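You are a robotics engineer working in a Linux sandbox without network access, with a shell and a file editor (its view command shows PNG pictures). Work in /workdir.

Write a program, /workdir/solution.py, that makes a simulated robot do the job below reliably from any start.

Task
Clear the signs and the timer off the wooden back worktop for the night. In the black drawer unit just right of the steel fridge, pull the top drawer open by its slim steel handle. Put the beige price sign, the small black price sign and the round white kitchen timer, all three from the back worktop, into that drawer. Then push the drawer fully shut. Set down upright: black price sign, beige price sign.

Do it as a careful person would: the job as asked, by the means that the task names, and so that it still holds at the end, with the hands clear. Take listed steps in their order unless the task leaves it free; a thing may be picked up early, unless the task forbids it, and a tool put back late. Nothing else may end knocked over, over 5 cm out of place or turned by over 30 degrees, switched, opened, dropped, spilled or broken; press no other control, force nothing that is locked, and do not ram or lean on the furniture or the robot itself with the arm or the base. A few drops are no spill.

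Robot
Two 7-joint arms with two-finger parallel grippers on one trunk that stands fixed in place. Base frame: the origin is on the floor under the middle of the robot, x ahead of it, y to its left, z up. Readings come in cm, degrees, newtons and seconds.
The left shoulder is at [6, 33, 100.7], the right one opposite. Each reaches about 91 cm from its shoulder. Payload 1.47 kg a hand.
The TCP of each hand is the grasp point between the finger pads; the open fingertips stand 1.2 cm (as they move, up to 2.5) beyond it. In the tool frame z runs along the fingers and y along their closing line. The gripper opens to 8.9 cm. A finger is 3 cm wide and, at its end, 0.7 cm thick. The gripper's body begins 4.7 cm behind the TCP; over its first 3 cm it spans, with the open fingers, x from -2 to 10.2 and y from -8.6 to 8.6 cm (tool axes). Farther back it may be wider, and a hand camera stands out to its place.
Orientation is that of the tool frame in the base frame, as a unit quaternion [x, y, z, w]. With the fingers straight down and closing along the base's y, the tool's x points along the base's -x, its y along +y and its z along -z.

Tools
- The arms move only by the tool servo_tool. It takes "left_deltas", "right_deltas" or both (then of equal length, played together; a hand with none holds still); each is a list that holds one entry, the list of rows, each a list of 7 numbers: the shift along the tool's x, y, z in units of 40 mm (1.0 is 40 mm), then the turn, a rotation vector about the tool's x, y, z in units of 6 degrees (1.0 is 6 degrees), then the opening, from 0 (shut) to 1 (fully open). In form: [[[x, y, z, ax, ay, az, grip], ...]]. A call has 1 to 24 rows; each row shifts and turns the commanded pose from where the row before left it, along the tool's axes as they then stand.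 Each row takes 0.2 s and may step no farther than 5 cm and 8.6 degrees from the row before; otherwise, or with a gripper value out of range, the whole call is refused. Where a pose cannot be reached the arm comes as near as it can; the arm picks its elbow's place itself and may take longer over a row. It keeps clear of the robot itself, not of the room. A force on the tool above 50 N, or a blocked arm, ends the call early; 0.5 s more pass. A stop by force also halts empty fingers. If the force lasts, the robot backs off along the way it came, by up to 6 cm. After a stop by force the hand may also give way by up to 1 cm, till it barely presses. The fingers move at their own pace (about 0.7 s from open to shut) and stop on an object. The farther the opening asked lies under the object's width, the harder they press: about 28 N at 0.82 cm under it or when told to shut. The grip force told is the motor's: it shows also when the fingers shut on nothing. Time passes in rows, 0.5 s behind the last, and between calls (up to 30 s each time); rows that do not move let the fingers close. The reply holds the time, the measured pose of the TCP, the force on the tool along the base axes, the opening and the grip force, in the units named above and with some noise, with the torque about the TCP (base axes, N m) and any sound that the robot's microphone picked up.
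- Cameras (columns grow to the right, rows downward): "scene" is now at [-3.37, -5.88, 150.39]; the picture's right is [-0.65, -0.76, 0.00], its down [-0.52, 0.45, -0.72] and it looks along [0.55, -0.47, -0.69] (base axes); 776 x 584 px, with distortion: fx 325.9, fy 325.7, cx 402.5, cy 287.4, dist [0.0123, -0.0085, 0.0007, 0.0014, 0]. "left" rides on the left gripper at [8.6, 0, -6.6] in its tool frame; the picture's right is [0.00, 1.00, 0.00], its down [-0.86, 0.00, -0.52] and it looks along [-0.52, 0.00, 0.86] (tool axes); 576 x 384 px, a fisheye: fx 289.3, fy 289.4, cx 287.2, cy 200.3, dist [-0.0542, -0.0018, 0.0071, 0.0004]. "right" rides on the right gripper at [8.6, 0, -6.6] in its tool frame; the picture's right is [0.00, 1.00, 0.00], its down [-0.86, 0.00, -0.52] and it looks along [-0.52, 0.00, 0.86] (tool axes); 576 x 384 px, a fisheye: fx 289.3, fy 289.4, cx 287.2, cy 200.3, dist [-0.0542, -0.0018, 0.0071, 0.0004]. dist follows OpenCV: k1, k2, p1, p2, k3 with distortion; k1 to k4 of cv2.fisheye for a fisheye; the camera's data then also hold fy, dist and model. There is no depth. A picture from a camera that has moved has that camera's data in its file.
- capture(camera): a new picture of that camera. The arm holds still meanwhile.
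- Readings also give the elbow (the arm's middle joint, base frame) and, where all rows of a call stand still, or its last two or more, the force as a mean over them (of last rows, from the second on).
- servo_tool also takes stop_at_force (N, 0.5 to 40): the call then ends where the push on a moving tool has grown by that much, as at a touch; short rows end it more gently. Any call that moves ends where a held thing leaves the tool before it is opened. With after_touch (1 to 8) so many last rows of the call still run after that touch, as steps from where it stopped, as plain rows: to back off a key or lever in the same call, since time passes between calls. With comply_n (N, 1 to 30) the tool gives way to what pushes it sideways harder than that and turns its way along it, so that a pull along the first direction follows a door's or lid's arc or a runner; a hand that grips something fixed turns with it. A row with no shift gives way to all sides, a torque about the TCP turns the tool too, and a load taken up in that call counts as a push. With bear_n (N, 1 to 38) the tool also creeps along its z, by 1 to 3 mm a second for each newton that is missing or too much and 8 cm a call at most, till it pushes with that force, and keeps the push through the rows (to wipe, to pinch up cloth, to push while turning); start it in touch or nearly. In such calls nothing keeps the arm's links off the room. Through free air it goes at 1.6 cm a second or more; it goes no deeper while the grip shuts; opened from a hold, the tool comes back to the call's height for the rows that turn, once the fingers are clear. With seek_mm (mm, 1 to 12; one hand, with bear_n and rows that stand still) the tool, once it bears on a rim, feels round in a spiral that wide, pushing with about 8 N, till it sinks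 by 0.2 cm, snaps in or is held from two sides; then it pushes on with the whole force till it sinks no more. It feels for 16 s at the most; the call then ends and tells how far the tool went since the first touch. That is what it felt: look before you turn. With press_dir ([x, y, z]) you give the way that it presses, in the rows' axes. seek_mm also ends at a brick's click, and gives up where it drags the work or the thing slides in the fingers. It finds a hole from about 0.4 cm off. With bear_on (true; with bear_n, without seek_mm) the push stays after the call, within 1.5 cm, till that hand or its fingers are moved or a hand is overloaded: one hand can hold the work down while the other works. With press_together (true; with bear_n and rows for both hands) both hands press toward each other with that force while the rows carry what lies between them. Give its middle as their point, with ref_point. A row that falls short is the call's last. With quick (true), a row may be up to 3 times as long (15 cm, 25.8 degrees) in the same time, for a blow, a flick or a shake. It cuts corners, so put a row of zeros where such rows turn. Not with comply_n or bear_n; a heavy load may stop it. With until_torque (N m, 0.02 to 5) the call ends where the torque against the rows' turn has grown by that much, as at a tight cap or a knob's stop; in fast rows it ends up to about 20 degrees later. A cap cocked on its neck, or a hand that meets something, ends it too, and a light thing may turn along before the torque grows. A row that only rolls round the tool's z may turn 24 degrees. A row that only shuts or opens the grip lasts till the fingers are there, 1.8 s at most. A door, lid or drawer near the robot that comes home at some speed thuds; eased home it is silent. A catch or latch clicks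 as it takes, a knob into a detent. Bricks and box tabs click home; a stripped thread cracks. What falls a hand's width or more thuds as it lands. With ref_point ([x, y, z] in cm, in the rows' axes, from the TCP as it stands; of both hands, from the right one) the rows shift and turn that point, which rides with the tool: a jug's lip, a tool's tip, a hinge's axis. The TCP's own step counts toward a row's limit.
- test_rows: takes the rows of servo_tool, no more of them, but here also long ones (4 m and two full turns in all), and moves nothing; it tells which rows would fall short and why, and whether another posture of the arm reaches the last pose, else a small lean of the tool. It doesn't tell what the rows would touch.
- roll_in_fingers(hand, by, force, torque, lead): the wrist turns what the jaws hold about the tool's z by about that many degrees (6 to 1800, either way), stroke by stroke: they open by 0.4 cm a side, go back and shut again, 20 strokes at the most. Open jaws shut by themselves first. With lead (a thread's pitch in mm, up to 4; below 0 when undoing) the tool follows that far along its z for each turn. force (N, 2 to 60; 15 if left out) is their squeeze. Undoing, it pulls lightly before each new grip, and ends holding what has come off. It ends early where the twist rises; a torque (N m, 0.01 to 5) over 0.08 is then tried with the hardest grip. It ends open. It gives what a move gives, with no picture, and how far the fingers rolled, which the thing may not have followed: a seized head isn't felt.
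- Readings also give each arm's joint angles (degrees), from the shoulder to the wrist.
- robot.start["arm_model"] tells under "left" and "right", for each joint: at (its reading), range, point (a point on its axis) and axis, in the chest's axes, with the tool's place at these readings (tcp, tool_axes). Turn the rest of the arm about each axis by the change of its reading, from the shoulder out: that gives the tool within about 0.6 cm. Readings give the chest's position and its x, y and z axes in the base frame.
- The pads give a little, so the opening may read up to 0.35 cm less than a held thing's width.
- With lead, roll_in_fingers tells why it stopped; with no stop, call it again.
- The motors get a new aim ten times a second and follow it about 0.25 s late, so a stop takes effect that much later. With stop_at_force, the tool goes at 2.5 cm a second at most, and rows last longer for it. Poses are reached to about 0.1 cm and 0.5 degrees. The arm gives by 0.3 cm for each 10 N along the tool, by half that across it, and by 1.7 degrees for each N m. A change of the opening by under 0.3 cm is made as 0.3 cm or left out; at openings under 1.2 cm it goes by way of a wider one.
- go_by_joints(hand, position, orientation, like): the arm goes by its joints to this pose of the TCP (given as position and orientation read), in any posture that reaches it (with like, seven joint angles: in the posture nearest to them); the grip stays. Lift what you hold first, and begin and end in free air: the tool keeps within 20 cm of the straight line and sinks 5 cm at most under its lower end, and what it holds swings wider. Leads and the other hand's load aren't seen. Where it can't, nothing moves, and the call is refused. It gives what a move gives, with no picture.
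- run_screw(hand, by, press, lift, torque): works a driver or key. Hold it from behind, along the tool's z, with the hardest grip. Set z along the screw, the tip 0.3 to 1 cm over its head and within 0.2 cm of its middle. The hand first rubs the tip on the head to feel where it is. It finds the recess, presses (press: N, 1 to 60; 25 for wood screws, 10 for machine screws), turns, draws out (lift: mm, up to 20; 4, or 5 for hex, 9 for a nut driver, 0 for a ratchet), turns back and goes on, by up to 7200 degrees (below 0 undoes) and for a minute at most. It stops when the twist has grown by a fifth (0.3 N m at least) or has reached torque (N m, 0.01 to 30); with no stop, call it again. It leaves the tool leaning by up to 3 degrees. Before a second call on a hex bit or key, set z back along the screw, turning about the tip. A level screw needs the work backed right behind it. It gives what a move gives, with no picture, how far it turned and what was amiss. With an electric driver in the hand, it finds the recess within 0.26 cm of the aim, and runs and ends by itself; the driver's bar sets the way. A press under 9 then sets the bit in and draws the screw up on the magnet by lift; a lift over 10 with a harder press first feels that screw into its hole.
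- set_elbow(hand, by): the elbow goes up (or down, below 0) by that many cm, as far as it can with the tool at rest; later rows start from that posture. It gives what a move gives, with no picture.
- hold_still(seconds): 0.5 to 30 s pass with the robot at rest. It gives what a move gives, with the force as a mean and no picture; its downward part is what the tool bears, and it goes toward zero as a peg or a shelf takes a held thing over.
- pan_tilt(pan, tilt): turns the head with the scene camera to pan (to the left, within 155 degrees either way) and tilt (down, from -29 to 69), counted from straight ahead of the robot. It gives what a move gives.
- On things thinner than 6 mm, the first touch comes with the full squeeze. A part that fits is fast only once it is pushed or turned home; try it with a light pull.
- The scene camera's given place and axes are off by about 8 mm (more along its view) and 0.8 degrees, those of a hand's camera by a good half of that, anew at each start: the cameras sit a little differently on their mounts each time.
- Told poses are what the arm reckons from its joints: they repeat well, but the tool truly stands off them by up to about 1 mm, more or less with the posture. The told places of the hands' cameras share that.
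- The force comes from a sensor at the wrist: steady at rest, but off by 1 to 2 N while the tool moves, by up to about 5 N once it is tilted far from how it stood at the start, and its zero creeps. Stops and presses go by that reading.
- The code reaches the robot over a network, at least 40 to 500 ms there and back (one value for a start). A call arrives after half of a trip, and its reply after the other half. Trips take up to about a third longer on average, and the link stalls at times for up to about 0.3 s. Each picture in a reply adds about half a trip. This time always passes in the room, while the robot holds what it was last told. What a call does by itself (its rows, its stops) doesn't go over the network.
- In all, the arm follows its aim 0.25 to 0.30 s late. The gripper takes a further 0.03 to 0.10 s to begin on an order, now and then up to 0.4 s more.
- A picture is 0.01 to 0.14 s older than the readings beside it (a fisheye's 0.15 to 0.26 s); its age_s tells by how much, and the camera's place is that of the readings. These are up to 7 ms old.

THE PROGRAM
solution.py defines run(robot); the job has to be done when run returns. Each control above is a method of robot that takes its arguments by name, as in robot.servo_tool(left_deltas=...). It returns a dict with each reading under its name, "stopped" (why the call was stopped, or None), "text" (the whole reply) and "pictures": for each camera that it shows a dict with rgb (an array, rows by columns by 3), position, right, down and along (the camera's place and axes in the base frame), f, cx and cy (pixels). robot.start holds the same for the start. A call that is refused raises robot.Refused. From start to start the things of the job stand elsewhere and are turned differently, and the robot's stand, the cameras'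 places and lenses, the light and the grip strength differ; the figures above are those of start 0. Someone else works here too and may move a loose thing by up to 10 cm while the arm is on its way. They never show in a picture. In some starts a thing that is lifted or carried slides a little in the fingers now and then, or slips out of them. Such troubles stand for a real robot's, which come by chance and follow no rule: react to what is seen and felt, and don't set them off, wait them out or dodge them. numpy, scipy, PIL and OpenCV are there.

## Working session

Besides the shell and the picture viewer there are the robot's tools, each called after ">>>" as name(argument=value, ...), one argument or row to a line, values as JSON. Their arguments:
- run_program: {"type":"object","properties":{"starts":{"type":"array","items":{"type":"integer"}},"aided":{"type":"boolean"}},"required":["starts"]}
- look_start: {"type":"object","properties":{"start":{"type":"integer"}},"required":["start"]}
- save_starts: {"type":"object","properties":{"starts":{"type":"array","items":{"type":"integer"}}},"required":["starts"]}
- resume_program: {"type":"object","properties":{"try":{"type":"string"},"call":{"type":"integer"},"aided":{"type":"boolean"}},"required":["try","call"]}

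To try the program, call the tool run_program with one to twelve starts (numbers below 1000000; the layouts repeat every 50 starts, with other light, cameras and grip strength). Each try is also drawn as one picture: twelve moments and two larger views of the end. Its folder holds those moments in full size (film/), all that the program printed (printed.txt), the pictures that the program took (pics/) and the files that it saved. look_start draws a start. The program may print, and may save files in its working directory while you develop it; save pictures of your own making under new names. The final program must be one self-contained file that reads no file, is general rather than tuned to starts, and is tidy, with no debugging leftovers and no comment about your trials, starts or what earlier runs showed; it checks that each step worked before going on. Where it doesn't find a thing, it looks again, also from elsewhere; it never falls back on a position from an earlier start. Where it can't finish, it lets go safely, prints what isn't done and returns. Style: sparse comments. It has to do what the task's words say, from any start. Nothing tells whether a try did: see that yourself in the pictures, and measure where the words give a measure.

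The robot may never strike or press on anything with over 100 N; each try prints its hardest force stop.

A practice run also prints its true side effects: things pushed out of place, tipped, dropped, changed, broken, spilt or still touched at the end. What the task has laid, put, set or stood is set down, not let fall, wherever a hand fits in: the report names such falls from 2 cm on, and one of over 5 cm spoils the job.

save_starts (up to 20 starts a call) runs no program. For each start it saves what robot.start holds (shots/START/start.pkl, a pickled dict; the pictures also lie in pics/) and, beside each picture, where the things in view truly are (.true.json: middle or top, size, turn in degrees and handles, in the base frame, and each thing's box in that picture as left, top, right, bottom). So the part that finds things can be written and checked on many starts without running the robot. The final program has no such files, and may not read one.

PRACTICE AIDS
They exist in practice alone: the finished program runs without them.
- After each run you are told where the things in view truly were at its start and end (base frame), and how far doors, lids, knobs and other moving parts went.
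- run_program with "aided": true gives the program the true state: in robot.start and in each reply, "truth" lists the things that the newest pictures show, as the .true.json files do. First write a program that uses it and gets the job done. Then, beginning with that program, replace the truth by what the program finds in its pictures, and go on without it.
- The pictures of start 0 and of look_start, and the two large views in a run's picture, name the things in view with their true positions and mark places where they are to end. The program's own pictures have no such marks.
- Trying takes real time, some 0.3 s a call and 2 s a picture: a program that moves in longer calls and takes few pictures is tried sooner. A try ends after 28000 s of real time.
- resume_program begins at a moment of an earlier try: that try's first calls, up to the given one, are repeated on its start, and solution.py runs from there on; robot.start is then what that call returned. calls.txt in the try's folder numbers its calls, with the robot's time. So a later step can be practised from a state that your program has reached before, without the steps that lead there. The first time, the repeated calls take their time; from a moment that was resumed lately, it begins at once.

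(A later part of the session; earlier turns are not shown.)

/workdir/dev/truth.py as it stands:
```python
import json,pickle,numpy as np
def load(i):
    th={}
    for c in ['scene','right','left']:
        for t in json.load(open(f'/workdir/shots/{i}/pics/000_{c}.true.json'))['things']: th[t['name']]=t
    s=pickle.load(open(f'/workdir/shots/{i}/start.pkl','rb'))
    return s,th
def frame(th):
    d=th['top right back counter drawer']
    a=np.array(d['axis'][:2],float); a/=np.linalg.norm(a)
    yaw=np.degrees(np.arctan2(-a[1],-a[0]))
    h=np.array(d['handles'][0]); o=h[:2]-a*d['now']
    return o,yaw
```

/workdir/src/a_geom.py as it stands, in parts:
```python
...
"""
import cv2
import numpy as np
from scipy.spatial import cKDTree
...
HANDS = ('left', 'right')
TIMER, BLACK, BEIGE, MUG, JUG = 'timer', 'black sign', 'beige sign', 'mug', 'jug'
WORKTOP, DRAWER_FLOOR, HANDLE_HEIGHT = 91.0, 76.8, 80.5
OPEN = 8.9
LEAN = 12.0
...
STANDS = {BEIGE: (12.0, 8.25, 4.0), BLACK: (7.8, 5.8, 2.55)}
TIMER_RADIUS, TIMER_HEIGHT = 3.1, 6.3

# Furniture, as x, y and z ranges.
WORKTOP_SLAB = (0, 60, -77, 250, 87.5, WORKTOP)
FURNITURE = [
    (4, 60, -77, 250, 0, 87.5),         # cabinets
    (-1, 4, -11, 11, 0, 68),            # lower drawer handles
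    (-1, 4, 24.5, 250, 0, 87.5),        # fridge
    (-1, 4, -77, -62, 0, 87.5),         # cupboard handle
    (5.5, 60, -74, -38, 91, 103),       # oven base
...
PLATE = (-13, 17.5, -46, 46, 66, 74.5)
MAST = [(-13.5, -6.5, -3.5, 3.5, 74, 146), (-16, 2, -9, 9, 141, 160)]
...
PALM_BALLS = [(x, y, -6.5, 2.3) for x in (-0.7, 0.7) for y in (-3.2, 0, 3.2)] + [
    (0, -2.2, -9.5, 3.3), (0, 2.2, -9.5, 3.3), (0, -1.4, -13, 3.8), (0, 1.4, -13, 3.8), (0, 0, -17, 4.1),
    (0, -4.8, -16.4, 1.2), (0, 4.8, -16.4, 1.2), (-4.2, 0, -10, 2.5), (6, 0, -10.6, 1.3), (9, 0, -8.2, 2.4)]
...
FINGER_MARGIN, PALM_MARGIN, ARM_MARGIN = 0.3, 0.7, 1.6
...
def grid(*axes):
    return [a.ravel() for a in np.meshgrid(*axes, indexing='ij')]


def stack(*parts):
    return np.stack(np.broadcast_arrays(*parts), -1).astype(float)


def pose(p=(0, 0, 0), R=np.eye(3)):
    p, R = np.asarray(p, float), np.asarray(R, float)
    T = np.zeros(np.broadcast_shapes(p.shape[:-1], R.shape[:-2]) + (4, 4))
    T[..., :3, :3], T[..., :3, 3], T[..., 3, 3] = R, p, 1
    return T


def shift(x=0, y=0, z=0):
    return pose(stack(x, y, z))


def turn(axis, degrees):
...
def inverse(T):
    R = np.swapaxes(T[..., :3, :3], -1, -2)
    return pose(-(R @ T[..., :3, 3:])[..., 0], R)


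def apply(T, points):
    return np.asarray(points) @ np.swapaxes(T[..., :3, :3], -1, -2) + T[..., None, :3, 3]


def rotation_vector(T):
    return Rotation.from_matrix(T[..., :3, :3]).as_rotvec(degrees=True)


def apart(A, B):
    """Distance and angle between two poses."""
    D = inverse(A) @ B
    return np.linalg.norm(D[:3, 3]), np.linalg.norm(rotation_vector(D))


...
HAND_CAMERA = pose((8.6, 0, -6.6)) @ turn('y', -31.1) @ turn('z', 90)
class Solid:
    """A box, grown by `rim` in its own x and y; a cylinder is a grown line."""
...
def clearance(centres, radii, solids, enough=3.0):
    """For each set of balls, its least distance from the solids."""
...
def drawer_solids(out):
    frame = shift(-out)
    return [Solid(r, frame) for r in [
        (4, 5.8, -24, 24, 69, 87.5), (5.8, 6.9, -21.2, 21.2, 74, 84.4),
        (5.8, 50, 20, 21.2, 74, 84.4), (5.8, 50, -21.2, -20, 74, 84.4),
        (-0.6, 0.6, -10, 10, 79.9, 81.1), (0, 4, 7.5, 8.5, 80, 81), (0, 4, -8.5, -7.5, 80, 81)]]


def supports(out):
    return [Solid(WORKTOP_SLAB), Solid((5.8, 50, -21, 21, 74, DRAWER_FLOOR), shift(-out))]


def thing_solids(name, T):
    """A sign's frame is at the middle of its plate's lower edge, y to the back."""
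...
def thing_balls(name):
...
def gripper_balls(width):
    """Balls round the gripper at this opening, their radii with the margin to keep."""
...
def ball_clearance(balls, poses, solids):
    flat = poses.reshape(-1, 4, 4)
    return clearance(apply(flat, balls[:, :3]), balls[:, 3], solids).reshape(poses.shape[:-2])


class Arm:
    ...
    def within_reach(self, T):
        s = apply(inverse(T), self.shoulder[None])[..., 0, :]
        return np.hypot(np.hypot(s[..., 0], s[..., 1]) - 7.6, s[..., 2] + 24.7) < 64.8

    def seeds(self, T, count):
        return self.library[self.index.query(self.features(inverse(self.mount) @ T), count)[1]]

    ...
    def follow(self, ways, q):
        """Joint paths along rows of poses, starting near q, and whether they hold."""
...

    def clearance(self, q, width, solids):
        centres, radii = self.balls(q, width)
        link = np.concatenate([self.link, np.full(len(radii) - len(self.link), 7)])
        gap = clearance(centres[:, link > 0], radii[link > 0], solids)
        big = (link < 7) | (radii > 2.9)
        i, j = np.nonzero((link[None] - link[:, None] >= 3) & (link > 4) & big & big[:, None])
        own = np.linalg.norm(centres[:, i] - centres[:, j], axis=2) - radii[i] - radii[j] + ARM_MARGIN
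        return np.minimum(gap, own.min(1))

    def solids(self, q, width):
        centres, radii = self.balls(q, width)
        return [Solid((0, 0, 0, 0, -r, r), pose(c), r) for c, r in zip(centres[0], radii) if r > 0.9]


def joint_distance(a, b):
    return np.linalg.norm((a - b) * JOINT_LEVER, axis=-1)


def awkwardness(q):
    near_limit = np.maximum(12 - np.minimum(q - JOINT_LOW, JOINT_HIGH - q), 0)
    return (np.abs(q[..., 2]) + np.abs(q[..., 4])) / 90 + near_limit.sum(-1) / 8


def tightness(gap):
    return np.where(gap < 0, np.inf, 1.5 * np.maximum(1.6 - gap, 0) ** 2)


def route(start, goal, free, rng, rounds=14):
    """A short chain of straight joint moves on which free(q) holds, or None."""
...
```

```bash
cd /workdir; cat > src/b_plan.py <<'E'


Grasp = namedtuple('Grasp', 'hand way path opening seat hold cost')
Carry = namedtuple('Carry', 'way end opening cost')


def placed(p):
    """Poses from rows of x, y, z, yaw, rock and roll."""
    p = np.asarray(p, float)
    return pose(p[..., :3]) @ turn('z', p[..., 3]) @ turn('x', p[..., 4]) @ turn('y', p[..., 5])


def placement(T):
    return np.concatenate([T[:3, 3], Rotation.from_matrix(T[:3, :3]).as_euler('ZXY', degrees=True)])


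def sweep(keys, counts):
    legs = [np.linspace(a, b, n + 1, axis=1)[:, 1:] for a, b, n in zip(keys, keys[1:], counts)]
    return np.concatenate([keys[0][:, None]] + legs, 1)


def cheapest(cost, count):
    order = np.argsort(cost, kind='stable')[:count]
    return order[np.isfinite(cost[order])]


def postures(arm, ways, opening, solids, seeds=5):
    """Joint paths along the ways: the way that each follows, the paths, their costs."""
    index = np.nonzero(arm.within_reach(ways).all(1))[0]
    if not len(index):
        return index, np.zeros((0, ways.shape[1], 7)), np.zeros(0)
    q = arm.seeds(ways[index, 0], 3 * seeds)[:, ::3].reshape(-1, 7)
    index = np.repeat(index, seeds)
    path, good = arm.follow(ways[index], q)
    return index[good], path[good], path_cost(arm, path[good], opening, solids)


def path_cost(arm, path, opening, solids):
    gap = arm.clearance(path.reshape(-1, 7), opening, solids, hand=False)
    return tightness(gap.reshape(path.shape[:2]).min(1)) + awkwardness(path).max(1)


def sign_pinches(name, T, twists, rocks):
    """Pinches on the plate's faces. With twist or rock, the closing fingers turn the sign."""
    width, length, depth = STANDS[name]
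    along, down, slant, flip, twist, rock = grid(
        np.linspace(-1, 1, 5) * (width / 2 - 1), (0.2, 0.9, 1.8), np.arange(-75, 76, 12.5), (0, 180), twists, rocks)
    on_plate = shift(along, 0, length - down) @ turn('y', 180 + slant) @ turn('z', flip)
    x, z = grid(np.linspace(-1.2, 1.2, 5), np.linspace(-1.0, 2.2, 5))
    pad = apply(on_plate, stack(x, 0, z))
    cover = ((np.abs(pad[..., 0]) < width / 2) & (pad[..., 2] < length)).mean(1)
    hold = turn('x', -LEAN) @ on_plate
    pinch = pose(hold[:, :3, 3] * (1, 1, 0))
    seat = T @ pinch @ turn('z', twist) @ inverse(pinch)
    seat = seat @ shift(z=depth * np.sin(np.radians(np.maximum(-rock, 0)))) @ turn('x', rock)
    cost = (slant / 55) ** 2 + 0.6 * (along / width * 2) ** 2 + 2 * np.maximum(0.75 - cover, 0)
    cost += np.hypot(twist, 1.3 * rock) / 6
    keep = cover > 0.55
    return seat[keep], hold[keep], cost[keep]


def timer_pinches(T):
    heading, slant, back, height = grid(np.arange(0, 360, 10), np.arange(-70, 71, 10), (0, 0.6, 1.2), (2.3, 2.8, 3.3))
    hold = shift(z=height) @ turn('z', heading) @ turn('y', 180 + slant) @ shift(z=-back)
    cost = (slant / 55) ** 2 + 0.5 * back + 0.5 * np.abs(height - 2.8)
    return np.broadcast_to(T, hold.shape), hold, cost


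def grasps(arm, hand, name, T, seat, hold, cost, room, others):
    """The pinches that the arm can make, each with its way in from free air."""
    tool = seat @ hold
    up = (T @ turn('x', -LEAN))[:3, 2] if name in STANDS else np.array([0, 0, 1.0])
    rise, back = np.array([5.5, 5.5, 5.5, 3.7, 1.8, 0]), np.array([5, 2.5, 0, 0, 0, 0])
    ways = pose(rise[:, None] * up) @ tool[:, None] @ shift(z=-back)
    index = np.nonzero(arm.within_reach(ways).all(1))[0]
    own = thing_solids(name, T)
    shut = gripper_balls(GRIP_WIDTHS[name])
    gap = np.minimum(ball_clearance(shut, tool[index], room + others),
                     ball_clearance(shut[-len(PALM_BALLS):], hold[index], thing_solids(name, np.eye(4))) + 1.0)
    swing = ball_clearance(thing_balls(name), seat[index], others + room[:len(FURNITURE)])
    gap = np.minimum(gap, np.where(swing < ball_clearance(thing_balls(name), T, others + room[:len(FURNITURE)]) - 0.1,
                                   swing, 3))
    index, gap = index[gap > 0], gap[gap > 0]
    found = []
    for opening in OPENINGS[name]:
        balls = gripper_balls(opening)
        around = ball_clearance(balls, ways[index], room + others).min(1)
        inside = ball_clearance(balls[:-len(PALM_BALLS)], ways[index], own).min(1)
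        total = cost[index] + tightness(np.minimum(gap, around)) + tightness(inside + 0.1) + 0.05 * opening
        best = cheapest(total, 160)
        which, path, strain = postures(arm, ways[index[best], ::-1], opening, room + others)
        total = total[best[which]] + strain
        for k in cheapest(total, 200):
            i = index[best[which[k]]]
            found.append(Grasp(hand, ways[i], path[k, ::-1], opening, seat[i], hold[i], total[k]))
    return found


def distinct(candidates, count):
    chosen = []
    for grasp in sorted(candidates, key=lambda g: g.cost):
        if all(grasp.hand != g.hand or np.abs(grasp.path[-1] - g.path[-1])[3:].max() > 14 for g in chosen):
            chosen.append(grasp)
            if len(chosen) == count:
                break
    return chosen


def drawer_spots(out):
    x, y, yaw = grid(np.arange(9.5 - out, -2, 2.0), np.arange(-15, 16, 2.5), np.arange(-180, 180, 15))
    return stack(x, y, DRAWER_FLOOR, yaw, 0, 0), 0.08 * (15 - np.abs(y))


def worktop_spots():
    x, y, yaw = grid((7, 11, 15), np.arange(-26, 27, 4), np.arange(-180, 180, 15))
    return stack(x, y, WORKTOP, yaw, 0, 0), 0.1 * x


def plan_carry(arm, q, name, seat, hold, spots, room, bases, others):
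    """A way that keeps the thing low and over the worktop or the drawer, to one of the spots."""
    ends, cost = spots
    width, release = GRIP_WIDTHS[name], RELEASES[name]
    thing, shut, opened = thing_balls(name), gripper_balls(width), gripper_balls(release)
    walls, solids = room + others, room + bases + others
    gap = ball_clearance(thing, placed(ends), walls)
    ends, cost = ends[gap > 1.2], (cost + 0.5 * (3 - gap) ** 2)[gap > 1.2]
    tool = placed(ends) @ hold
    floor = ball_clearance(shut, tool, bases)
    gap = np.minimum(ball_clearance(opened, shift(z=np.array([0, 4, 8]))[None] @ tool[:, None], walls).min(1), floor + 1)
    cost = cost + tightness(np.where((floor > 0) & arm.within_reach(tool), gap - 0.5, -1))
    start = placement(seat)
    swing = (ends[:, 3] - start[3] + 180) % 360 - 180
    ends, swing = np.tile(ends, (2, 1)), np.concatenate([swing, swing - 360 * np.sign(swing)])
    ends[:, 3] = start[3] + swing
    cost = np.tile(cost, 2) + np.abs(swing) / 150 + np.where(np.abs(swing) > 270, np.inf, 0)
    best = np.concatenate([cheapest(np.where(np.round(swing / 30) == k, cost, np.inf), 60)[::3] for k in range(-9, 10)])
    if not len(best):
        return None
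    ends, cost = ends[best], cost[best]
    path, good = arm.follow(placed(sweep([np.tile(start, (len(ends), 1)), ends], [9])) @ hold, np.tile(q, (len(ends), 1)))
    cost[good] += path_cost(arm, path[good, -1:], release, solids)
    best = cheapest(np.where(good, cost, np.inf), 14)
    if not len(best):
        return None

    back = -(seat @ hold)[:3, 2] * (1, 1, 0)
    pick, height, retreat, early, lane = grid(best, (0, 5.5, 10), (0, 7), (0, 0.6), (0, 1))
    ends, count = ends[pick], len(pick)
    cost = cost[pick] + 0.25 * height + 0.03 * retreat
    first = np.tile(start, (count, 1))
    lifted = first + (0, 0, 1.6, 0, 0, 0)
    raised = lifted + np.column_stack([retreat[:, None] * back + height[:, None] * (0, 0, 1), np.zeros((count, 3))])
    raised[:, 4:] = 0
    level = np.maximum(raised[:, 2], WORKTOP + 1.6)
    above = np.column_stack([ends[:, :2], level, ends[:, 3:]])
    raised[:, 2] = np.where(start[2] < WORKTOP - 3, level, raised[:, 2])
    via = raised + early[:, None] * (above - raised)
    via[:, 0] = np.minimum(raised[:, 0], np.maximum(ends[:, 0], 4))
    via[:, 1] = np.where(lane, ends[:, 1], np.clip(raised[:, 1], -15, 15))
    keys = [first, lifted, raised, via, above, ends]
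    fine = placed(sweep(keys, (1, 8, 24, 20, 12)))
    gap = np.minimum(ball_clearance(thing, fine, walls), ball_clearance(shut, fine @ hold, walls))
    allowance = np.maximum(1.0 - gap[:, :1], 0) * np.clip(1.5 - np.arange(gap.shape[1]) / 16, 0, 1)
    under = ball_clearance(thing, fine[:, 1:-4], bases).min(1)
    cost = cost + tightness(np.where(under > 0.3, (gap + allowance).min(1) - 0.6, -1))
    best = cheapest(cost, 60)
    if not len(best):
        return None
    ways = placed(sweep([key[best] for key in keys], (1, 3, 8, 8, 4))) @ hold
    path, good = arm.follow(ways, np.tile(q, (len(best), 1)))
    cost = cost[best]
    cost[good] += path_cost(arm, path[good], width, solids)
    for k in cheapest(np.where(good, cost, np.inf), 1):
        return Carry([key[best[k]] for key in keys], placed(ends[best[k]]), release, cost[k])
    return None


def plan_stroke(arms, start, goal, room):
    """The hold on the handle that takes the drawer farthest from `start` toward `goal`."""
    pitch, swing, side, flip = grid((15, 25, 35, 45, 55, 62), np.arange(-45, 46, 15), (-4, 0, 4), (0, 180))
    hold = shift(0, side, HANDLE_HEIGHT) @ turn('y', 90 + pitch) @ turn('z', 90) @ turn('y', swing) @ turn('z', flip)
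    hold = hold @ shift(z=-0.3)
    cost = ((pitch - 48) / 22) ** 2 + (swing / 40) ** 2 + 0.05 * np.abs(side)
    balls, retreat = gripper_balls(HANDLE_OPENING), shift(z=-np.array([7.0, 3.5, 0]))
    for end in np.linspace(goal, start, 7)[:-1]:
        outs = np.linspace(start, end, 8)
        ways = np.concatenate([shift(-start) @ hold[:, None] @ retreat[:-1], shift(-outs) @ hold[:, None],
                               shift(-end) @ hold[:, None] @ retreat[1::-1]], 1)
        gap = np.minimum(ball_clearance(balls, hold[:, None] @ retreat, drawer_solids(0)).min(1) + 0.6,
                         ball_clearance(balls, ways, room['left'][:len(FURNITURE)] + supports(0)).min(1))
        index = cheapest(cost + tightness(gap), 300)
        found = []
        for hand, arm in arms.items():
            solids = room[hand] + supports(0)
            which, path, strain = postures(arm, ways[index], HANDLE_OPENING, solids, 6)
            for k, out in ((1, start), (5, outs[3]), (9, end)):
                strain += tightness(arm.clearance(path[:, k], HANDLE_OPENING, drawer_solids(out), hand=False))
            total = (cost + tightness(gap))[index[which]] + strain
            found += [(total[k], hand, ways[index[which[k]]], path[k], end) for k in cheapest(total, 5)]
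        for _, *stroke in sorted(found, key=lambda f: f[0]):
            yield stroke


def rest_posture(arm, partner, room):
    """A folded posture that leaves the other arm and the head's view free."""
    swing, shape = grid(np.arange(-165, 166, 7.5), np.arange(4))
    q = np.array([(0, -45, 0, 140, 0, 50, 0), (0, -20, 0, 135, 0, 50, 0),
                  (0, -55, 0, 115, 0, 95, 0), (0, -25, 0, 95, 0, 100, 0)], float)[shape]
    q[:, 0] = swing
    x, y, z = grid((-25, 0, 25), (-25, 0, 25), (85, 105, 125))
    sources = [partner.shoulder, partner.shoulder + (0, 0, 25), apply(arm.mount, [(-3, 0, 150)])[0]]
    busy = np.concatenate([np.linspace(source, stack(x, y, z), 8).reshape(-1, 3) for source in sources])
    distance = cKDTree(busy).query(arm.balls(q, OPEN)[0][:, arm.link.tolist().index(3):])[0]
    gap = arm.clearance(q, OPEN, room)
    cost = np.maximum(32 - distance, 0).mean(1) + 0.5 * np.maximum(25 - distance.min(1), 0) + np.abs(swing) / 40
    return q[np.argmin(cost + tightness(gap - 1.2))]


def camera_poses(target, heading, pitch, distance, roll):
    """Tool poses from which the hand camera looks at the target."""
    camera = pose(target) @ turn('z', heading) @ turn('y', 90 + pitch) @ shift(z=-distance) @ turn('z', roll - 90)
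    return camera @ turn('x', -6) @ inverse(HAND_CAMERA)
E
cat > src/d_body.py <<'E'


class Body:
    """The robot, seen from the counter's frame."""

    def __init__(self, robot):
        self.robot, self.reading = robot, robot.start
        self.arms = {hand: Arm(robot.start, hand) for hand in HANDS}
        self.opening = dict.fromkeys(HANDS, OPEN)
        self.rng = np.random.default_rng(1)
        self.set_mount(np.eye(4))

    def set_mount(self, mount):
        self.mount = mount
        for arm in self.arms.values():
            arm.mount = mount

    def tool(self, hand):
        R = Rotation.from_quat(self.reading[hand + '_orientation']).as_matrix()
        return self.mount @ pose(self.reading[hand + '_position'], R)

    def joints(self, hand):
        return np.array(self.reading[hand + '_joint angles'], float)

    def width(self, hand):
        return self.reading[hand + '_grip_width']

    def force(self, hand):
        return self.mount[:3, :3] @ self.reading[hand + '_wrist_force']

    def servo(self, hand, rows, **options):
        grip = float(np.clip((self.opening[hand] - 0.05) / (OPEN - 0.05), 0, 1))
        rows = [[float(v) for v in row] + [grip] for row in rows]
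        self.reading = self.robot.servo_tool(**{hand + '_deltas': [rows]}, **options)
        return not self.reading['stopped']

    def move(self, hand, way, step=2.5, **options):
        """Along straight lines through the poses; False if something stopped the arm."""
        rows, now = [], self.tool(hand)
        for target in np.reshape(way, (-1, 4, 4)):
            distance, angle = apart(now, target)
            count = max(1, int(np.ceil(max(distance / step, angle / 6.5) - 0.01)))
            spin = rotation_vector(inverse(now) @ target) / count
            R, each = now[:3, :3], (target - now)[:3, 3] / count
            for _ in range(count):
                rows.append([*(each @ R / 4), *(spin / 6)])
                R = R @ Rotation.from_rotvec(spin, degrees=True).as_matrix()
            now = target
        parts = np.array_split(np.array(rows), int(np.ceil(len(rows) / 24)))
        return all(self.servo(hand, part, **options) for part in parts)

    def grip(self, hand, opening, **options):
        self.opening[hand] = opening
        self.servo(hand, np.zeros((1, 6)), **options)
        return self.width(hand)

    def press(self, hand, direction, force, seconds):
        """Creep that way till the tool bears with this force."""
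        direction = np.array(direction) @ self.tool(hand)[:3, :3]
        self.servo(hand, np.zeros((round(seconds * 5), 6)), bear_n=force, press_dir=direction.tolist())

    def travel(self, hand, goal, solids):
        """By the joints through free air; False if no way is found."""
        arm, opening = self.arms[hand], self.opening[hand]
        ends = np.array([self.joints(hand), goal])
        gaps = arm.clearance(ends, opening, solids)

        def free(q):
            needed = (gaps - 0.3 + 0.12 * np.maximum(joint_distance(q[:, None], ends) - 2, 0)).min(1)
            return arm.clearance(q, opening, solids) > np.minimum(needed, 2.4)

        chain = route(*ends, free, self.rng)
        return chain is not None and all(self.swing(hand, a, b) for a, b in zip(chain, chain[1:]))

    def swing(self, hand, a, b):
        arm = self.arms[hand]
        tools = inverse(self.mount) @ arm.tool(np.linspace(a, b, 15))
        places = tools[:, :3, 3]
        bulge = np.linalg.norm(places - np.linspace(places[0], places[-1], 15), axis=1).max()
        if bulge < 13 and places[:, 2].min() > places[[0, -1], 2].min() - 3 and np.abs(a - b).max() < 150:
            try:
                self.reading = self.robot.go_by_joints(
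                    hand=hand, position=places[-1].tolist(), like=b.tolist(),
                    orientation=Rotation.from_matrix(tools[-1, :3, :3]).as_quat().tolist())
                return not self.reading['stopped']
            except self.robot.Refused:
                if joint_distance(a, b) < 25:
                    return self.move(hand, self.mount @ tools[2::3])
        return self.swing(hand, a, (a + b) / 2) and self.swing(hand, (a + b) / 2, b)
E
python3 - <<'E'
import re
p='/workdir/src/a_geom.py'; s=open(p).read()
s=s.replace('import cv2\n','from collections import namedtuple\n\nimport cv2\n')
s=s.replace("TIMER_RADIUS, TIMER_HEIGHT = 3.1, 6.3\n","""TIMER_RADIUS, TIMER_HEIGHT = 3.1, 6.3
GRIP_WIDTHS = {BEIGE: 0.3, BLACK: 0.3, TIMER: 6.2}
OPENINGS = {BEIGE: (3.0, 4.6, 6.8, OPEN), BLACK: (3.0, 4.6, 6.8, OPEN), TIMER: (OPEN,)}
RELEASES = {BEIGE: 3.6, BLACK: 3.6, TIMER: 8.4}
HANDLE_OPENING = 4.0
""")
old=s[s.index("    def clearance(self, q, width, solids):"):s.index("    def solids(self, q, width):")]
new='''    def clearance(self, q, width, solids, hand=True):
        """Least distance from the solids; below zero also where the arm meets itself."""
        centres, radii = self.balls(q, width)
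        link = np.concatenate([self.link, np.full(len(radii) - len(self.link), 7)])
        moving = (link > 0) & (hand | (link < 7))
        gap = clearance(centres[:, moving], radii[moving], solids)
        big = (link < 7) | (radii > 2.9)
        i, j = np.nonzero((link[None] - link[:, None] >= 3) & (link > 4) & big & big[:, None])
        own = np.linalg.norm(centres[:, i] - centres[:, j], axis=2) - radii[i] - radii[j] + ARM_MARGIN
        return np.minimum(gap, 4 * own.min(1))

'''
s=s.replace(old,new)
open(p,'w').write(s)
E
cat > /tmp/t2.py <<'E'
import sys,time; sys.path[:0]=['/workdir/dev']
from truth import load,frame
exec(open('/workdir/src/a_geom.py').read()+open('/workdir/src/b_plan.py').read())
np.set_printoptions(precision=0,suppress=True,linewidth=200)
NAMES={'beige price sign':BEIGE,'price sign':BLACK,'kitchen timer':TIMER,'mug':MUG,'milk jug':JUG}
OFF={BEIGE:(0,-1.85),BLACK:(0,-1.15),TIMER:(0,0),MUG:(-1.9,0),JUG:(-1.9,0)}
def world(i):
    s,th=load(i); o,yaw=frame(th); mount=inverse(pose((*o,0))@turn('z',yaw)); things={}
    for n,k in NAMES.items():
        if n in th:
            t=th[n]; T=mount@pose((*t['centre'][:2],91))@turn('z',t['yaw'])
            things[k]=T@shift(*OFF[k])
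    return s,mount,things
if __name__=='__main__':
  for i in map(int,sys.argv[1:]):
    s,mount,things=world(i); arms={h:Arm(s,h) for h in HANDS}
    for a in arms.values(): a.mount=mount
    fixed=[Solid(r) for r in FURNITURE]+[Solid(r,mount) for r in [PLATE]+MAST]
    t0=time.time(); out=min(29,4-1.5-apply(mount,[(17.5,46,0),(17.5,-46,0)])[:,0].max()) if abs(mount[0,1])<.1 else 29
    rest={h:rest_posture(arms[h],arms[o],fixed+supports(out)+drawer_solids(out)) for h,o in (HANDS,HANDS[::-1])}
    room={h:fixed+arms[o].solids(rest[o],OPEN) for h,o in (HANDS,HANDS[::-1])}
    print(i,'rest',rest['left'],rest['right'],'out',round(out))
    for a,b in ((3,out),(out,0)):
        st=next(plan_stroke(arms,a,b,room),None)
        print('  stroke',a,round(b),st and (st[0],round(st[3]),np.round(st[1][2][:3,2]*100),st[2][2],st[2][9]),round(time.time()-t0,1))
    for name in (BEIGE,BLACK,TIMER):
        t0=time.time(); T=things[name]; others=[x for k,v in things.items() if k!=name for x in thing_solids(k,v)]
        tiers=[timer_pinches(T)] if name==TIMER else [sign_pinches(name,T,(0,),(0,)),sign_pinches(name,T,(-28,-14,0,14,28),(0,14)),sign_pinches(name,T,(-50,-40,-25,25,40,50),(-14,0,14,28))]
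        done=False
        for ti,tier in enumerate(tiers):
            c=[g for h in HANDS for g in grasps(arms[h],h,name,T,*tier,room[h]+supports(out)+drawer_solids(out),others)]
            t1=time.time()-t0
            for gi,g in enumerate(distinct(c,8)):
                ca=plan_carry(arms[g.hand],g.path[-1],name,g.seat,g.hold,drawer_spots(out),room[g.hand]+drawer_solids(out),supports(out),others)
                if ca:
                    print('  ',name,'tier',ti,'n',len(c),'try',gi,g.hand,'cost %.1f'%g.cost,'open',g.opening,'pitch',round(np.degrees(np.arcsin(-g.way[-1][2,2]))),'seat',placement(g.seat)[3:5]-placement(T)[3:5],'q',g.path[-1],'carry %.1f'%ca.cost,ca.way[-1][:4],'h',round(ca.way[3][2]-91),'t %.1f %.1f'%(t1,time.time()-t0))
                    things[name]=ca.end; done=True; break
            if done: break
            print('  ',name,'tier',ti,'n',len(c),'failed',round(time.time()-t0,1))
E
OMP_NUM_THREADS=1 python3 /tmp/t2.py 0 1 2 3 4
```

```text
0 rest [-22. -45.   0. 140.   0.  50.   0.] [-112.  -20.    0.  135.    0.   50.    0.] out 29
  stroke 3 29 ('right', 29, array([ 82.,   0., -57.]), array([ 27.,  16.,   3., 137., -86.,  53.,  57.]), array([ 49.,  21.,  22., 131., -57.,  76.,  66.])) 1.3
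  stroke 29 0 ('right', 0, array([ 97.,   0., -26.]), array([ 111.,   35.,  -31.,  131.,  -41.,   75., -116.]), array([  87.,   41.,  -55.,  141.,  -84.,   42., -104.])) 1.7
   beige sign tier 0 n 800 try 0 right cost 0.4 open 4.6 pitch 73 seat [0. 0.] q [-5. 20. -7. 95. -4. 48. 63.] carry 3.2 [-12.  15.  77. 165.] h 7 t 0.9 1.6
   black sign tier 0 n 800 try 0 right cost 0.4 open 4.6 pitch 78 seat [0. 0.] q [-16.  24.  12.  86.   4.  78. 138.] carry 1.5 [-10. -12.  77. -75.] h 2 t 0.9 1.4
   timer tier 0 n 224 try 0 right cost 2.1 open 8.9 pitch 70 seat [0. 0.] q [-53. -23.  29. 142. -11.  57. -89.] carry 3.1 [ -16.    2.   77. -105.] h 2 t 0.4 1.1
1 rest [-52. -20.   0. 135.   0.  50.   0.] [-45. -25.   0.  95.   0. 100.   0.] out 29
  stroke 3 29 ('right', 29, array([ 71., -50., -50.]), array([  52.,   33.,   13.,  115.,  -71.,   75., -143.]), array([  70.,   29.,   28.,  123.,  -50.,   90., -125.])) 1.2
  stroke 29 0 ('right', 0, array([ 78., -50., -37.]), array([  60.,   42.,   44.,  119.,  -59.,  106., -111.]), array([  38.,   41.,   29.,  112.,  -86.,   89., -133.])) 1.7
   beige sign tier 0 n 1600 try 0 right cost 0.6 open 4.6 pitch 73 seat [0. 0.] q [ 22.   5.  -3. 110. -18.  67. -35.] carry 0.9 [-12. -12.  77.  45.] h 2 t 1.2 1.9
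   black sign tier 0 n 536 try 0 left cost 0.9 open 4.6 pitch 78 seat [0. 0.] q [ 24.  40.  -8.  65.  -2.  65. -58.] carry 3.9 [-6.  8. 77. 90.] h 12 t 0.2 0.9
   timer tier 0 n 400 try 0 right cost 2.3 open 8.9 pitch 60 seat [0. 0.] q [ 23.  34. -12.  74. -20.  85. -61.] carry 4.3 [-16.   8.  77.  60.] h 2 t 0.4 1.5
2 rest [-60. -20.   0. 135.   0.  50.   0.] [-30. -20.   0. 135.   0.  50.   0.] out 29
  stroke 3 29 ('right', 29, array([ 82.,   0., -57.]), array([ 51.,  39.,  -7., 101., -95.,  33.,  40.]), array([ 71.,  21.,   4., 130., -84.,  54.,  54.])) 1.2
  stroke 29 0 ('right', 0, array([ 97.,   0., -26.]), array([ 71.,  32.,  13., 127., -94.,  79.,  68.]), array([  50.,   47.,   -2.,   99., -117.,   54.,   59.])) 1.7
   beige sign tier 0 n 0 failed 0.0
   beige sign tier 1 n 0 failed 0.0
   beige sign tier 2 n 0 failed 0.1
   black sign tier 0 n 0 failed 0.2
   black sign tier 1 n 730 try 3 right cost 5.4 open 8.9 pitch 52 seat [-14.  14.] q [ 29.  50. -16.  59.  44.  46. 122.] carry 4.8 [ -12.   12.   77. -120.] h 2 t 1.0 2.9
   timer tier 0 n 200 try 0 right cost 3.0 open 8.9 pitch 50 seat [0. 0.] q [  40.   57.  -44.   56.   -4.   66. -101.] carry 2.2 [-10. -12.  77. 105.] h 2 t 0.2 0.8
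3 rest [-75. -20.   0. 135.   0.  50.   0.] [-22. -20.   0. 135.   0.  50.   0.] out 29
  stroke 3 29 ('right', 29, array([ 82.,   0., -57.]), array([  56.,   40.,   -3.,  100.,  -89.,   40., -142.]), array([  76.,   27.,    9.,  121.,  -77.,   61., -128.])) 1.0
  stroke 29 0 ('right', 0, array([ 97.,   0., -26.]), array([ 78.,  38.,  14., 117., -88.,  84.,  64.]), array([  56.,   48.,    0.,   97., -110.,   59.,   56.])) 1.4
   beige sign tier 0 n 1600 try 0 right cost 0.4 open 4.6 pitch 73 seat [0. 0.] q [  28.   22.    1.   92.   -8.   50. -111.] carry 0.8 [ -8.  12.  77. 150.] h 2 t 1.5 2.2
   black sign tier 0 n 1069 try 0 right cost 1.1 open 4.6 pitch 73 seat [0. 0.] q [ 35.  47. -22.  56.  23.  63. -68.] carry 1.2 [-12. -12.  77.  75.] h 2 t 0.9 1.4
   timer tier 0 n 400 try 0 right cost 2.5 open 8.9 pitch 60 seat [0. 0.] q [  27.   54.  -10.   49.   -9.   51. -143.] carry 2.1 [  -4.   -2.   77. -150.] h 2 t 0.5 1.4
4 rest [-75. -20.   0. 135.   0.  50.   0.] [-22. -45.   0. 140.   0.  50.   0.] out 29
  stroke 3 29 ('right', 29, array([ 71.,   0., -71.]), array([ 56.,  35.,  -1., 105., -75.,  36.,  28.]), array([ 76.,  23.,  11., 123., -66.,  55.,  46.])) 0.9
  stroke 29 0 ('left', 0, array([ 68.,  71., -18.]), array([  54.,   36.,   35.,  135.,  -53.,  104., -100.]), array([  36.,   41.,   16.,  117.,  -86.,   92., -124.])) 1.3
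   beige sign tier 0 n 856 try 0 left cost 0.9 open 4.6 pitch 62 seat [0. 0.] q [ 21.  34.   4.  72.  25.  80. -78.] carry 1.1 [ -14.   10.   77. -105.] h 2 t 0.7 1.4
   black sign tier 0 n 572 try 0 left cost 0.8 open 4.6 pitch 62 seat [0. 0.] q [ 16.  38.   6.  73.  17.  48. -18.] carry 2.2 [-12. -15.  77. -15.] h 2 t 0.2 0.7
   timer tier 0 n 400 try 0 left cost 2.1 open 8.9 pitch 60 seat [0. 0.] q [ 33.  43.  11.  68.   8.  42. 149.] carry 3.1 [-10.  -8.  77.  75.] h 2 t 0.5 1.6
```

```bash
cd /workdir; export OMP_NUM_THREADS=1 OPENBLAS_NUM_THREADS=1; (python3 /tmp/t2.py $(seq 5 17) > /tmp/o1.txt 2>&1 &  python3 /tmp/t2.py $(seq 18 29) > /tmp/o2.txt 2>&1; wait); cat /tmp/o1.txt /tmp/o2.txt | sed 's/array//g; s/  */ /g' | grep -v "tier 0 n [0-9]* try 0 .* cost [012]\.. .* carry [0-4]\." | cut -c1-190
```

```text
5 rest [-90. -20. 0. 135. 0. 50. 0.] [-15. -45. 0. 140. 0. 50. 0.] out 29
 stroke 3 29 ('right', 29, ([ 71., 0., -71.]), ([ 52., 40., -0., 96., -73., 35., 21.]), ([ 71., 25., 9., 120., -69., 52., 43.])) 1.1
 stroke 29 0 ('right', 0, ([ 97., 0., -26.]), ([ 77., 39., 15., 115., -88., 85., 63.]), ([ 56., 49., 1., 95., -109., 59., 54.])) 1.4
 beige sign tier 0 n 0 failed 0.2
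 beige sign tier 1 n 836 try 0 left cost 3.1 open 4.6 pitch 62 seat [14. 0.] q [ 24. 53. 1. 46. 19. 61. 106.] carry 4.0 [ -4. -10. 77. 120.] h 7 t 2.0 2.9
 black sign tier 0 n 190 try 0 left cost 3.3 open 4.6 pitch 27 seat [0. 0.] q [-17. 56. 41. 63. 29. 83. -93.] carry 5.0 [-16. -8. 77. -90.] h 2 t 0.5 1.1
6 rest [-75. -20. 0. 135. 0. 50. 0.] [-15. -20. 0. 135. 0. 50. 0.] out 29
 stroke 3 29 ('right', 29, ([ 82., 0., -57.]), ([ 51., 46., -2., 90., -87., 38., 32.]), ([ 71., 29., 7., 118., -81., 57., 49.])) 1.0
 stroke 29 0 ('right', 0, ([ 93., 26., -25.]), ([ 74., 37., 8., 118., -108., 71., -112.]), ([ 52., 54., -3., 85., -128., 43., -117.])) 1.4
 beige sign tier 0 n 0 failed 0.1
 beige sign tier 1 n 66 try 4 left cost 9.5 open 6.8 pitch 27 seat [28. 0.] q [ 0. 79. 68. 32. -10. 50. -81.] carry 9.5 [-12. -2. 77. 75.] h 12 t 0.5 4.4
7 rest [-45. -20. 0. 135. 0. 50. 0.] [-45. -20. 0. 135. 0. 50. 0.] out 29
 stroke 3 29 ('left', 29, ([ 68., 26., -68.]), ([ 60., 26., -10., 120., -70., 43., -155.]), ([ 80., 13., 6., 138., -54., 62., -137.])) 1.3
 stroke 29 0 ('right', 0, ([ 84., -50., -22.]), ([ 78., 37., 18., 121., -58., 99., -112.]), ([ 57., 43., 2., 108., -85., 80., -127.])) 1.8
 black sign tier 0 n 124 try 2 left cost 2.9 open 4.6 pitch 27 seat [0. 0.] q [ 17. 62. 22. 50. 45. 23. -61.] carry 7.9 [-14. -15. 77. -75.] h 2 t 0.2 0.6
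 timer tier 0 n 200 try 0 right cost 2.9 open 8.9 pitch 50 seat [0. 0.] q [ 11. 45. -1. 62. -41. 76. -79.] carry 5.3 [ -6. -10. 77. 0.] h 2 t 0.1 0.9
8 rest [-60. -20. 0. 135. 0. 50. 0.] [-30. -25. 0. 95. 0. 100. 0.] out 29
 stroke 3 29 ('right', 29, ([ 71., 0., -71.]), ([ 53., 29., -1., 114., -82., 34., 33.]), ([ 72., 16., 13., 133., -69., 53., 49.])) 1.0
 stroke 29 0 ('left', 0, ([ 68., 71., -18.]), ([ 59., 35., 31., 133., -52., 103., -102.]), ([ 40., 41., 12., 115., -84., 90., -124.])) 1.4
 timer tier 0 n 200 failed 1.0
9 rest [ -8. -20. 0. 135. 0. 50. 0.] [-105. -20. 0. 135. 0. 50. 0.] out 29
 stroke 3 29 ('left', 29, ([ 82., 0., -57.]), ([ 78., 65., -20., 77., 41., -12., 78.]), ([ 77., 35., 1., 138., 37., -50., 84.])) 1.3
 stroke 29 0 ('right', 0, ([ 97., 0., -26.]), ([ 51., 29., 22., 135., -64., 92., 79.]), ([ 25., 25., -1., 140., -107., 70., 75.])) 1.7
 black sign tier 0 n 44 failed 0.4
 black sign tier 1 n 715 try 0 right cost 4.4 open 6.8 pitch 39 seat [-14. 0.] q [-33. 61. 43. 56. 7. 38. -46.] carry 8.7 [ -10. 15. 77. -105.] h 2 t 1.3 1.7
10 rest [-75. -20. 0. 135. 0. 50. 0.] [-22. -20. 0. 135. 0. 50. 0.] out 29
 stroke 3 29 ('right', 29, ([ 82., 0., -57.]), ([ 56., 40., -3., 100., -89., 40., -142.]), ([ 76., 27., 9., 121., -77., 61., -128.])) 1.2
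 stroke 29 0 ('right', 0, ([ 97., 0., -26.]), ([ 78., 38., 14., 117., -88., 84., 64.]), ([ 56., 48., 0., 97., -110., 59., 56.])) 1.6
 black sign tier 0 n 0 failed 0.0
 black sign tier 1 n 657 try 0 right cost 5.4 open 8.9 pitch 40 seat [-14. 14.] q [ 32. 60. -15. 51. 5. 21. 8.] carry 5.6 [ -4. -8. 77. -225.] h 2 t 0.3 0.9
11 rest [-75. -20. 0. 135. 0. 50. 0.] [-22. -20. 0. 135. 0. 50. 0.] out 29
 stroke 3 29 ('right', 29, ([ 82., 0., -57.]), ([ 56., 40., -3., 100., -89., 40., -142.]), ([ 75., 27., 9., 121., -77., 61., -128.])) 1.0
 stroke 29 0 ('right', 0, ([ 97., 0., -26.]), ([ 78., 38., 14., 117., -88., 84., 64.]), ([ 56., 48., 0., 97., -110., 59., 56.])) 1.5
12 rest [-68. -20. 0. 135. 0. 50. 0.] [-30. -20. 0. 135. 0. 50. 0.] out 29
 stroke 3 29 ('right', 29, ([ 71., 0., -71.]), ([ 49., 33., -2., 107., -81., 31., 27.]), ([ 68., 17., 10., 132., -73., 49., 47.])) 1.1
 stroke 29 0 ('left', 0, ([ 84., 50., -22.]), ([ 61., 30., 26., 137., -66., 95., -106.]), ([ 42., 39., 7., 116., -97., 77., -124.])) 1.5
 black sign tier 0 n 172 try 1 right cost 2.6 open 4.6 pitch 27 seat [0. 0.] q [ 6. 65. 45. 54. 25. 36. -67.] carry 4.6 [-12. 5. 77. -90.] h 2 t 0.1 0.4
13 rest [-75. -20. 0. 135. 0. 50. 0.] [-15. -20. 0. 135. 0. 50. 0.] out 29
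 stroke 3 29 ('right', 29, ([ 82., 0., -57.]), ([ 51., 46., -2., 90., -87., 38., 32.]), ([ 71., 29., 7., 118., -81., 57., 49.])) 0.9
 stroke 29 0 ('right', 0, ([ 93., 26., -25.]), ([ 72., 37., 11., 118., -109., 72., 67.]), ([ 50., 54., -0., 86., -129., 45., 62.])) 1.3
 beige sign tier 0 n 0 failed 0.0
 beige sign tier 1 n 53 try 6 left cost 12.7 open 8.9 pitch 15 seat [-28. 14.] q [ 44. 63. -27. 49. -61. 45. 101.] carry 6.2 [-16. 10. 77. -90.] h 7 t 0.3 4.9
14 rest [-68. -20. 0. 135. 0. 50. 0.] [-30. -20. 0. 135. 0. 50. 0.] out 29
 stroke 3 29 ('right', 29, ([ 71., 0., -71.]), ([ 49., 33., -2., 107., -81., 31., 27.]), ([ 68., 17., 10., 132., -73., 49., 47.])) 1.2
 stroke 29 0 ('left', 0, ([ 84., 50., -22.]), ([ 56., 31., 31., 137., -67., 97., -105.]), ([ 37., 39., 12., 116., -99., 80., -125.])) 1.7
15 rest [-75. -20. 0. 135. 0. 50. 0.] [-15. -20. 0. 135. 0. 50. 0.] out 29
 stroke 3 29 ('right', 29, ([ 82., 0., -57.]), ([ 51., 46., -2., 90., -87., 38., 32.]), ([ 71., 29., 7., 118., -81., 57., 49.])) 1.1
 stroke 29 0 ('right', 0, ([ 93., 26., -25.]), ([ 72., 37., 11., 118., -109., 72., 67.]), ([ 50., 54., -0., 86., -129., 45., 62.])) 1.5
16 rest [-75. -20. 0. 135. 0. 50. 0.] [-22. -20. 0. 135. 0. 50. 0.] out 29
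 stroke 3 29 ('right', 29, ([ 82., 0., -57.]), ([ 56., 40., -3., 100., -89., 40., -142.]), ([ 75., 27., 9., 121., -77., 61., -128.])) 1.2
 stroke 29 0 ('right', 0, ([ 97., 0., -26.]), ([ 78., 38., 14., 117., -88., 84., 64.]), ([ 56., 48., 0., 97., -110., 59., 56.])) 1.6
17 rest [-135. -20. 0. 135. 0. 50. 0.] [-38. -45. 0. 140. 0. 50. 0.] out 29
 stroke 3 29 ('right', 29, ([ 61., 50., -61.]), ([ 14., 58., 3., 78., -109., -48., -5.]), ([-14., 31., 6., 142., -98., -50., -55.])) 0.9
 stroke 29 0 ('right', 0, ([ 84., 50., -22.]), ([ -30., 55., 15., 144., -89., -64., -101.]), ([ -5., 74., 29., 86., -87., -45., -64.])) 1.2
 beige sign tier 0 n 0 failed 0.0
 beige sign tier 1 n 0 failed 0.1
 beige sign tier 2 n 6 failed 1.5
18 rest [-22. -25. 0. 95. 0. 100. 0.] [-82. -20. 0. 135. 0. 50. 0.] out 29
 stroke 3 29 ('left', 29, ([ 71., 0., -71.]), ([ 51., 37., -1., 102., -77., 33., 24.]), ([ 70., 21., 9., 126., -71., 51., 45.])) 1.0
 stroke 29 0 ('left', 0, ([ 97., 0., -26.]), ([ 77., 40., 15., 113., -88., 85., 62.]), ([ 56., 50., 2., 93., -108., 59., 53.])) 1.5
 beige sign tier 0 n 136 try 0 right cost 3.4 open 3.0 pitch 62 seat [0. 0.] q [ 5. 34. -19. 78. -0. 44. -3.] carry 3.1 [-10. -12. 77. -45.] h 2 t 0.1 1.5
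19 rest [-22. -45. 0. 140. 0. 50. 0.] [-112. -20. 0. 135. 0. 50. 0.] out 29
 stroke 3 29 ('right', 29, ([ 82., 0., -57.]), ([ 27., 16., 3., 137., -86., 53., 57.]), ([ 49., 21., 22., 131., -57., 76., 66.])) 1.5
 stroke 29 0 ('right', 0, ([ 97., 0., -26.]), ([ 111., 35., -31., 131., -41., 75., -116.]), ([ 87., 41., -55., 141., -84., 42., -104.])) 2.0
20 rest [-75. -20. 0. 135. 0. 50. 0.] [-22. -20. 0. 135. 0. 50. 0.] out 29
 stroke 3 29 ('right', 29, ([ 82., 0., -57.]), ([ 56., 40., -3., 100., -89., 40., -142.]), ([ 76., 27., 9., 121., -77., 61., -128.])) 1.0
 stroke 29 0 ('right', 0, ([ 97., 0., -26.]), ([ 77., 38., 15., 117., -88., 84., -116.]), ([ 56., 48., 1., 97., -110., 59., -124.])) 1.4
21 rest [-60. -20. 0. 135. 0. 50. 0.] [-30. -25. 0. 95. 0. 100. 0.] out 29
 stroke 3 29 ('right', 29, ([ 71., 0., -71.]), ([ 53., 29., -1., 114., -82., 34., 33.]), ([ 72., 16., 13., 133., -69., 53., 49.])) 1.2
 stroke 29 0 ('left', 0, ([ 68., 71., -18.]), ([ 59., 35., 31., 133., -52., 103., -102.]), ([ 40., 41., 12., 115., -84., 90., -125.])) 1.6
22 rest [-22. -20. 0. 135. 0. 50. 0.] [-120. -20. 0. 135. 0. 50. 0.] out 29
 stroke 3 29 ('right', 29, ([ 68., -26., -68.]), ([ 39., 24., -3., 120., -53., 61., -145.]), ([ 59., 31., 11., 109., -37., 82., -130.])) 1.4
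 stroke 29 0 ('right', 0, ([ 68., -71., -18.]), ([ 71., 60., -5., 75., -22., 120., -121.]), ([ 52., 53., -16., 93., -42., 96., -134.])) 1.9
23 rest [-52. -25. 0. 95. 0. 100. 0.] [-52. -25. 0. 95. 0. 100. 0.] out 27
 stroke 3 27 ('left', 27, ([ 55., 26., -79.]), ([ 9., 40., 62., 119., -79., 76., -152.]), ([ 29., 39., 71., 127., -64., 86., -128.])) 1.0
 stroke 27.0 0 ('right', 0, ([ 68., -71., -18.]), ([ 67., 48., 37., 113., -46., 115., -99.]), ([ 47., 45., 23., 110., -74., 103., -121.])) 1.5
 beige sign tier 0 n 0 failed 0.0
 beige sign tier 1 n 0 failed 0.1
 beige sign tier 2 n 0 failed 0.2
24 rest [-68. -20. 0. 135. 0. 50. 0.] [-30. -20. 0. 135. 0. 50. 0.] out 29
 stroke 3 29 ('right', 29, ([ 71., 0., -71.]), ([ 49., 33., -2., 107., -81., 31., 27.]), ([ 68., 17., 10., 132., -73., 49., 47.])) 1.0
 stroke 29 0 ('left', 0, ([ 84., 50., -22.]), ([ 61., 30., 26., 137., -66., 95., -106.]), ([ 42., 39., 7., 116., -97., 77., -124.])) 1.4
 beige sign tier 0 n 0 failed 0.0
 beige sign tier 1 n 274 try 1 left cost 7.1 open 8.9 pitch 27 seat [14. 14.] q [ -7. 70. 66. 58. -3. 41. -71.] carry 7.7 [ -18. -10. 77. -105.] h 7 t 0.3 1.7
25 rest [-68. -20. 0. 135. 0. 50. 0.] [-30. -20. 0. 135. 0. 50. 0.] out 29
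 stroke 3 29 ('right', 29, ([ 71., 0., -71.]), ([ 49., 33., -2., 107., -81., 31., 27.]), ([ 68., 17., 10., 132., -73., 49., 47.])) 1.0
 stroke 29 0 ('left', 0, ([ 84., 50., -22.]), ([ 61., 30., 26., 137., -66., 95., -106.]), ([ 42., 39., 7., 116., -97., 77., -124.])) 1.5
26 rest [-75. -20. 0. 135. 0. 50. 0.] [-22. -45. 0. 140. 0. 50. 0.] out 29
 stroke 3 29 ('right', 29, ([ 71., 0., -71.]), ([ 56., 35., -1., 105., -75., 36., 28.]), ([ 76., 23., 11., 123., -66., 55., 46.])) 1.3
 stroke 29 0 ('left', 0, ([ 68., 71., -18.]), ([ 54., 36., 35., 135., -53., 104., -100.]), ([ 36., 41., 16., 117., -86., 92., -124.])) 1.6
 beige sign tier 0 n 0 failed 0.0
 beige sign tier 1 n 2 try 0 left cost 15.0 open 8.9 pitch 27 seat [28. 14.] q [ 24. 60. -15. 48. 80. 58. -94.] carry 10.3 [ -18. -8. 77. -105.] h 7 t 0.1 1.2
27 rest [-60. -20. 0. 135. 0. 50. 0.] [-30. -25. 0. 95. 0. 100. 0.] out 29
 stroke 3 29 ('right', 29, ([ 71., 0., -71.]), ([ 53., 29., -1., 114., -82., 34., 33.]), ([ 72., 16., 13., 133., -69., 53., 50.])) 0.9
 stroke 29 0 ('left', 0, ([ 68., 71., -18.]), ([ 59., 35., 31., 133., -52., 103., -102.]), ([ 40., 41., 12., 115., -84., 90., -124.])) 1.4
 beige sign tier 0 n 0 failed 0.1
 beige sign tier 1 n 65 failed 10.6
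 beige sign tier 2 n 485 try 6 right cost 8.2 open 8.9 pitch 52 seat [-25. 14.] q [ 51. 31. -38. 93. 50. 31. -48.] carry 5.8 [-10. -12. 77. 0.] h 2 t 12.1 20.6
28 rest [-15. -45. 0. 140. 0. 50. 0.] [-112. -20. 0. 135. 0. 50. 0.] out 29
 stroke 3 29 ('right', 29, ([ 68., -26., -68.]), ([ 32., 14., -6., 137., -63., 53., 38.]), ([ 52., 16., 14., 133., -38., 73., 53.])) 1.2
 stroke 29 0 ('right', 0, ([ 97., 0., -26.]), ([ 89., 30., -9., 131., -50., 84., -108.]), ([ 66., 28., -34., 143., -93., 58., -103.])) 1.7
29 rest [-60. -20. 0. 135. 0. 50. 0.] [-30. -25. 0. 95. 0. 100. 0.] out 29
 stroke 3 29 ('right', 29, ([ 71., 0., -71.]), ([ 53., 29., -1., 114., -82., 34., 33.]), ([ 72., 16., 13., 133., -69., 53., 49.])) 1.4
 stroke 29 0 ('left', 0, ([ 68., 71., -18.]), ([ 59., 35., 31., 133., -52., 103., -102.]), ([ 40., 41., 12., 115., -84., 90., -124.])) 1.8
```

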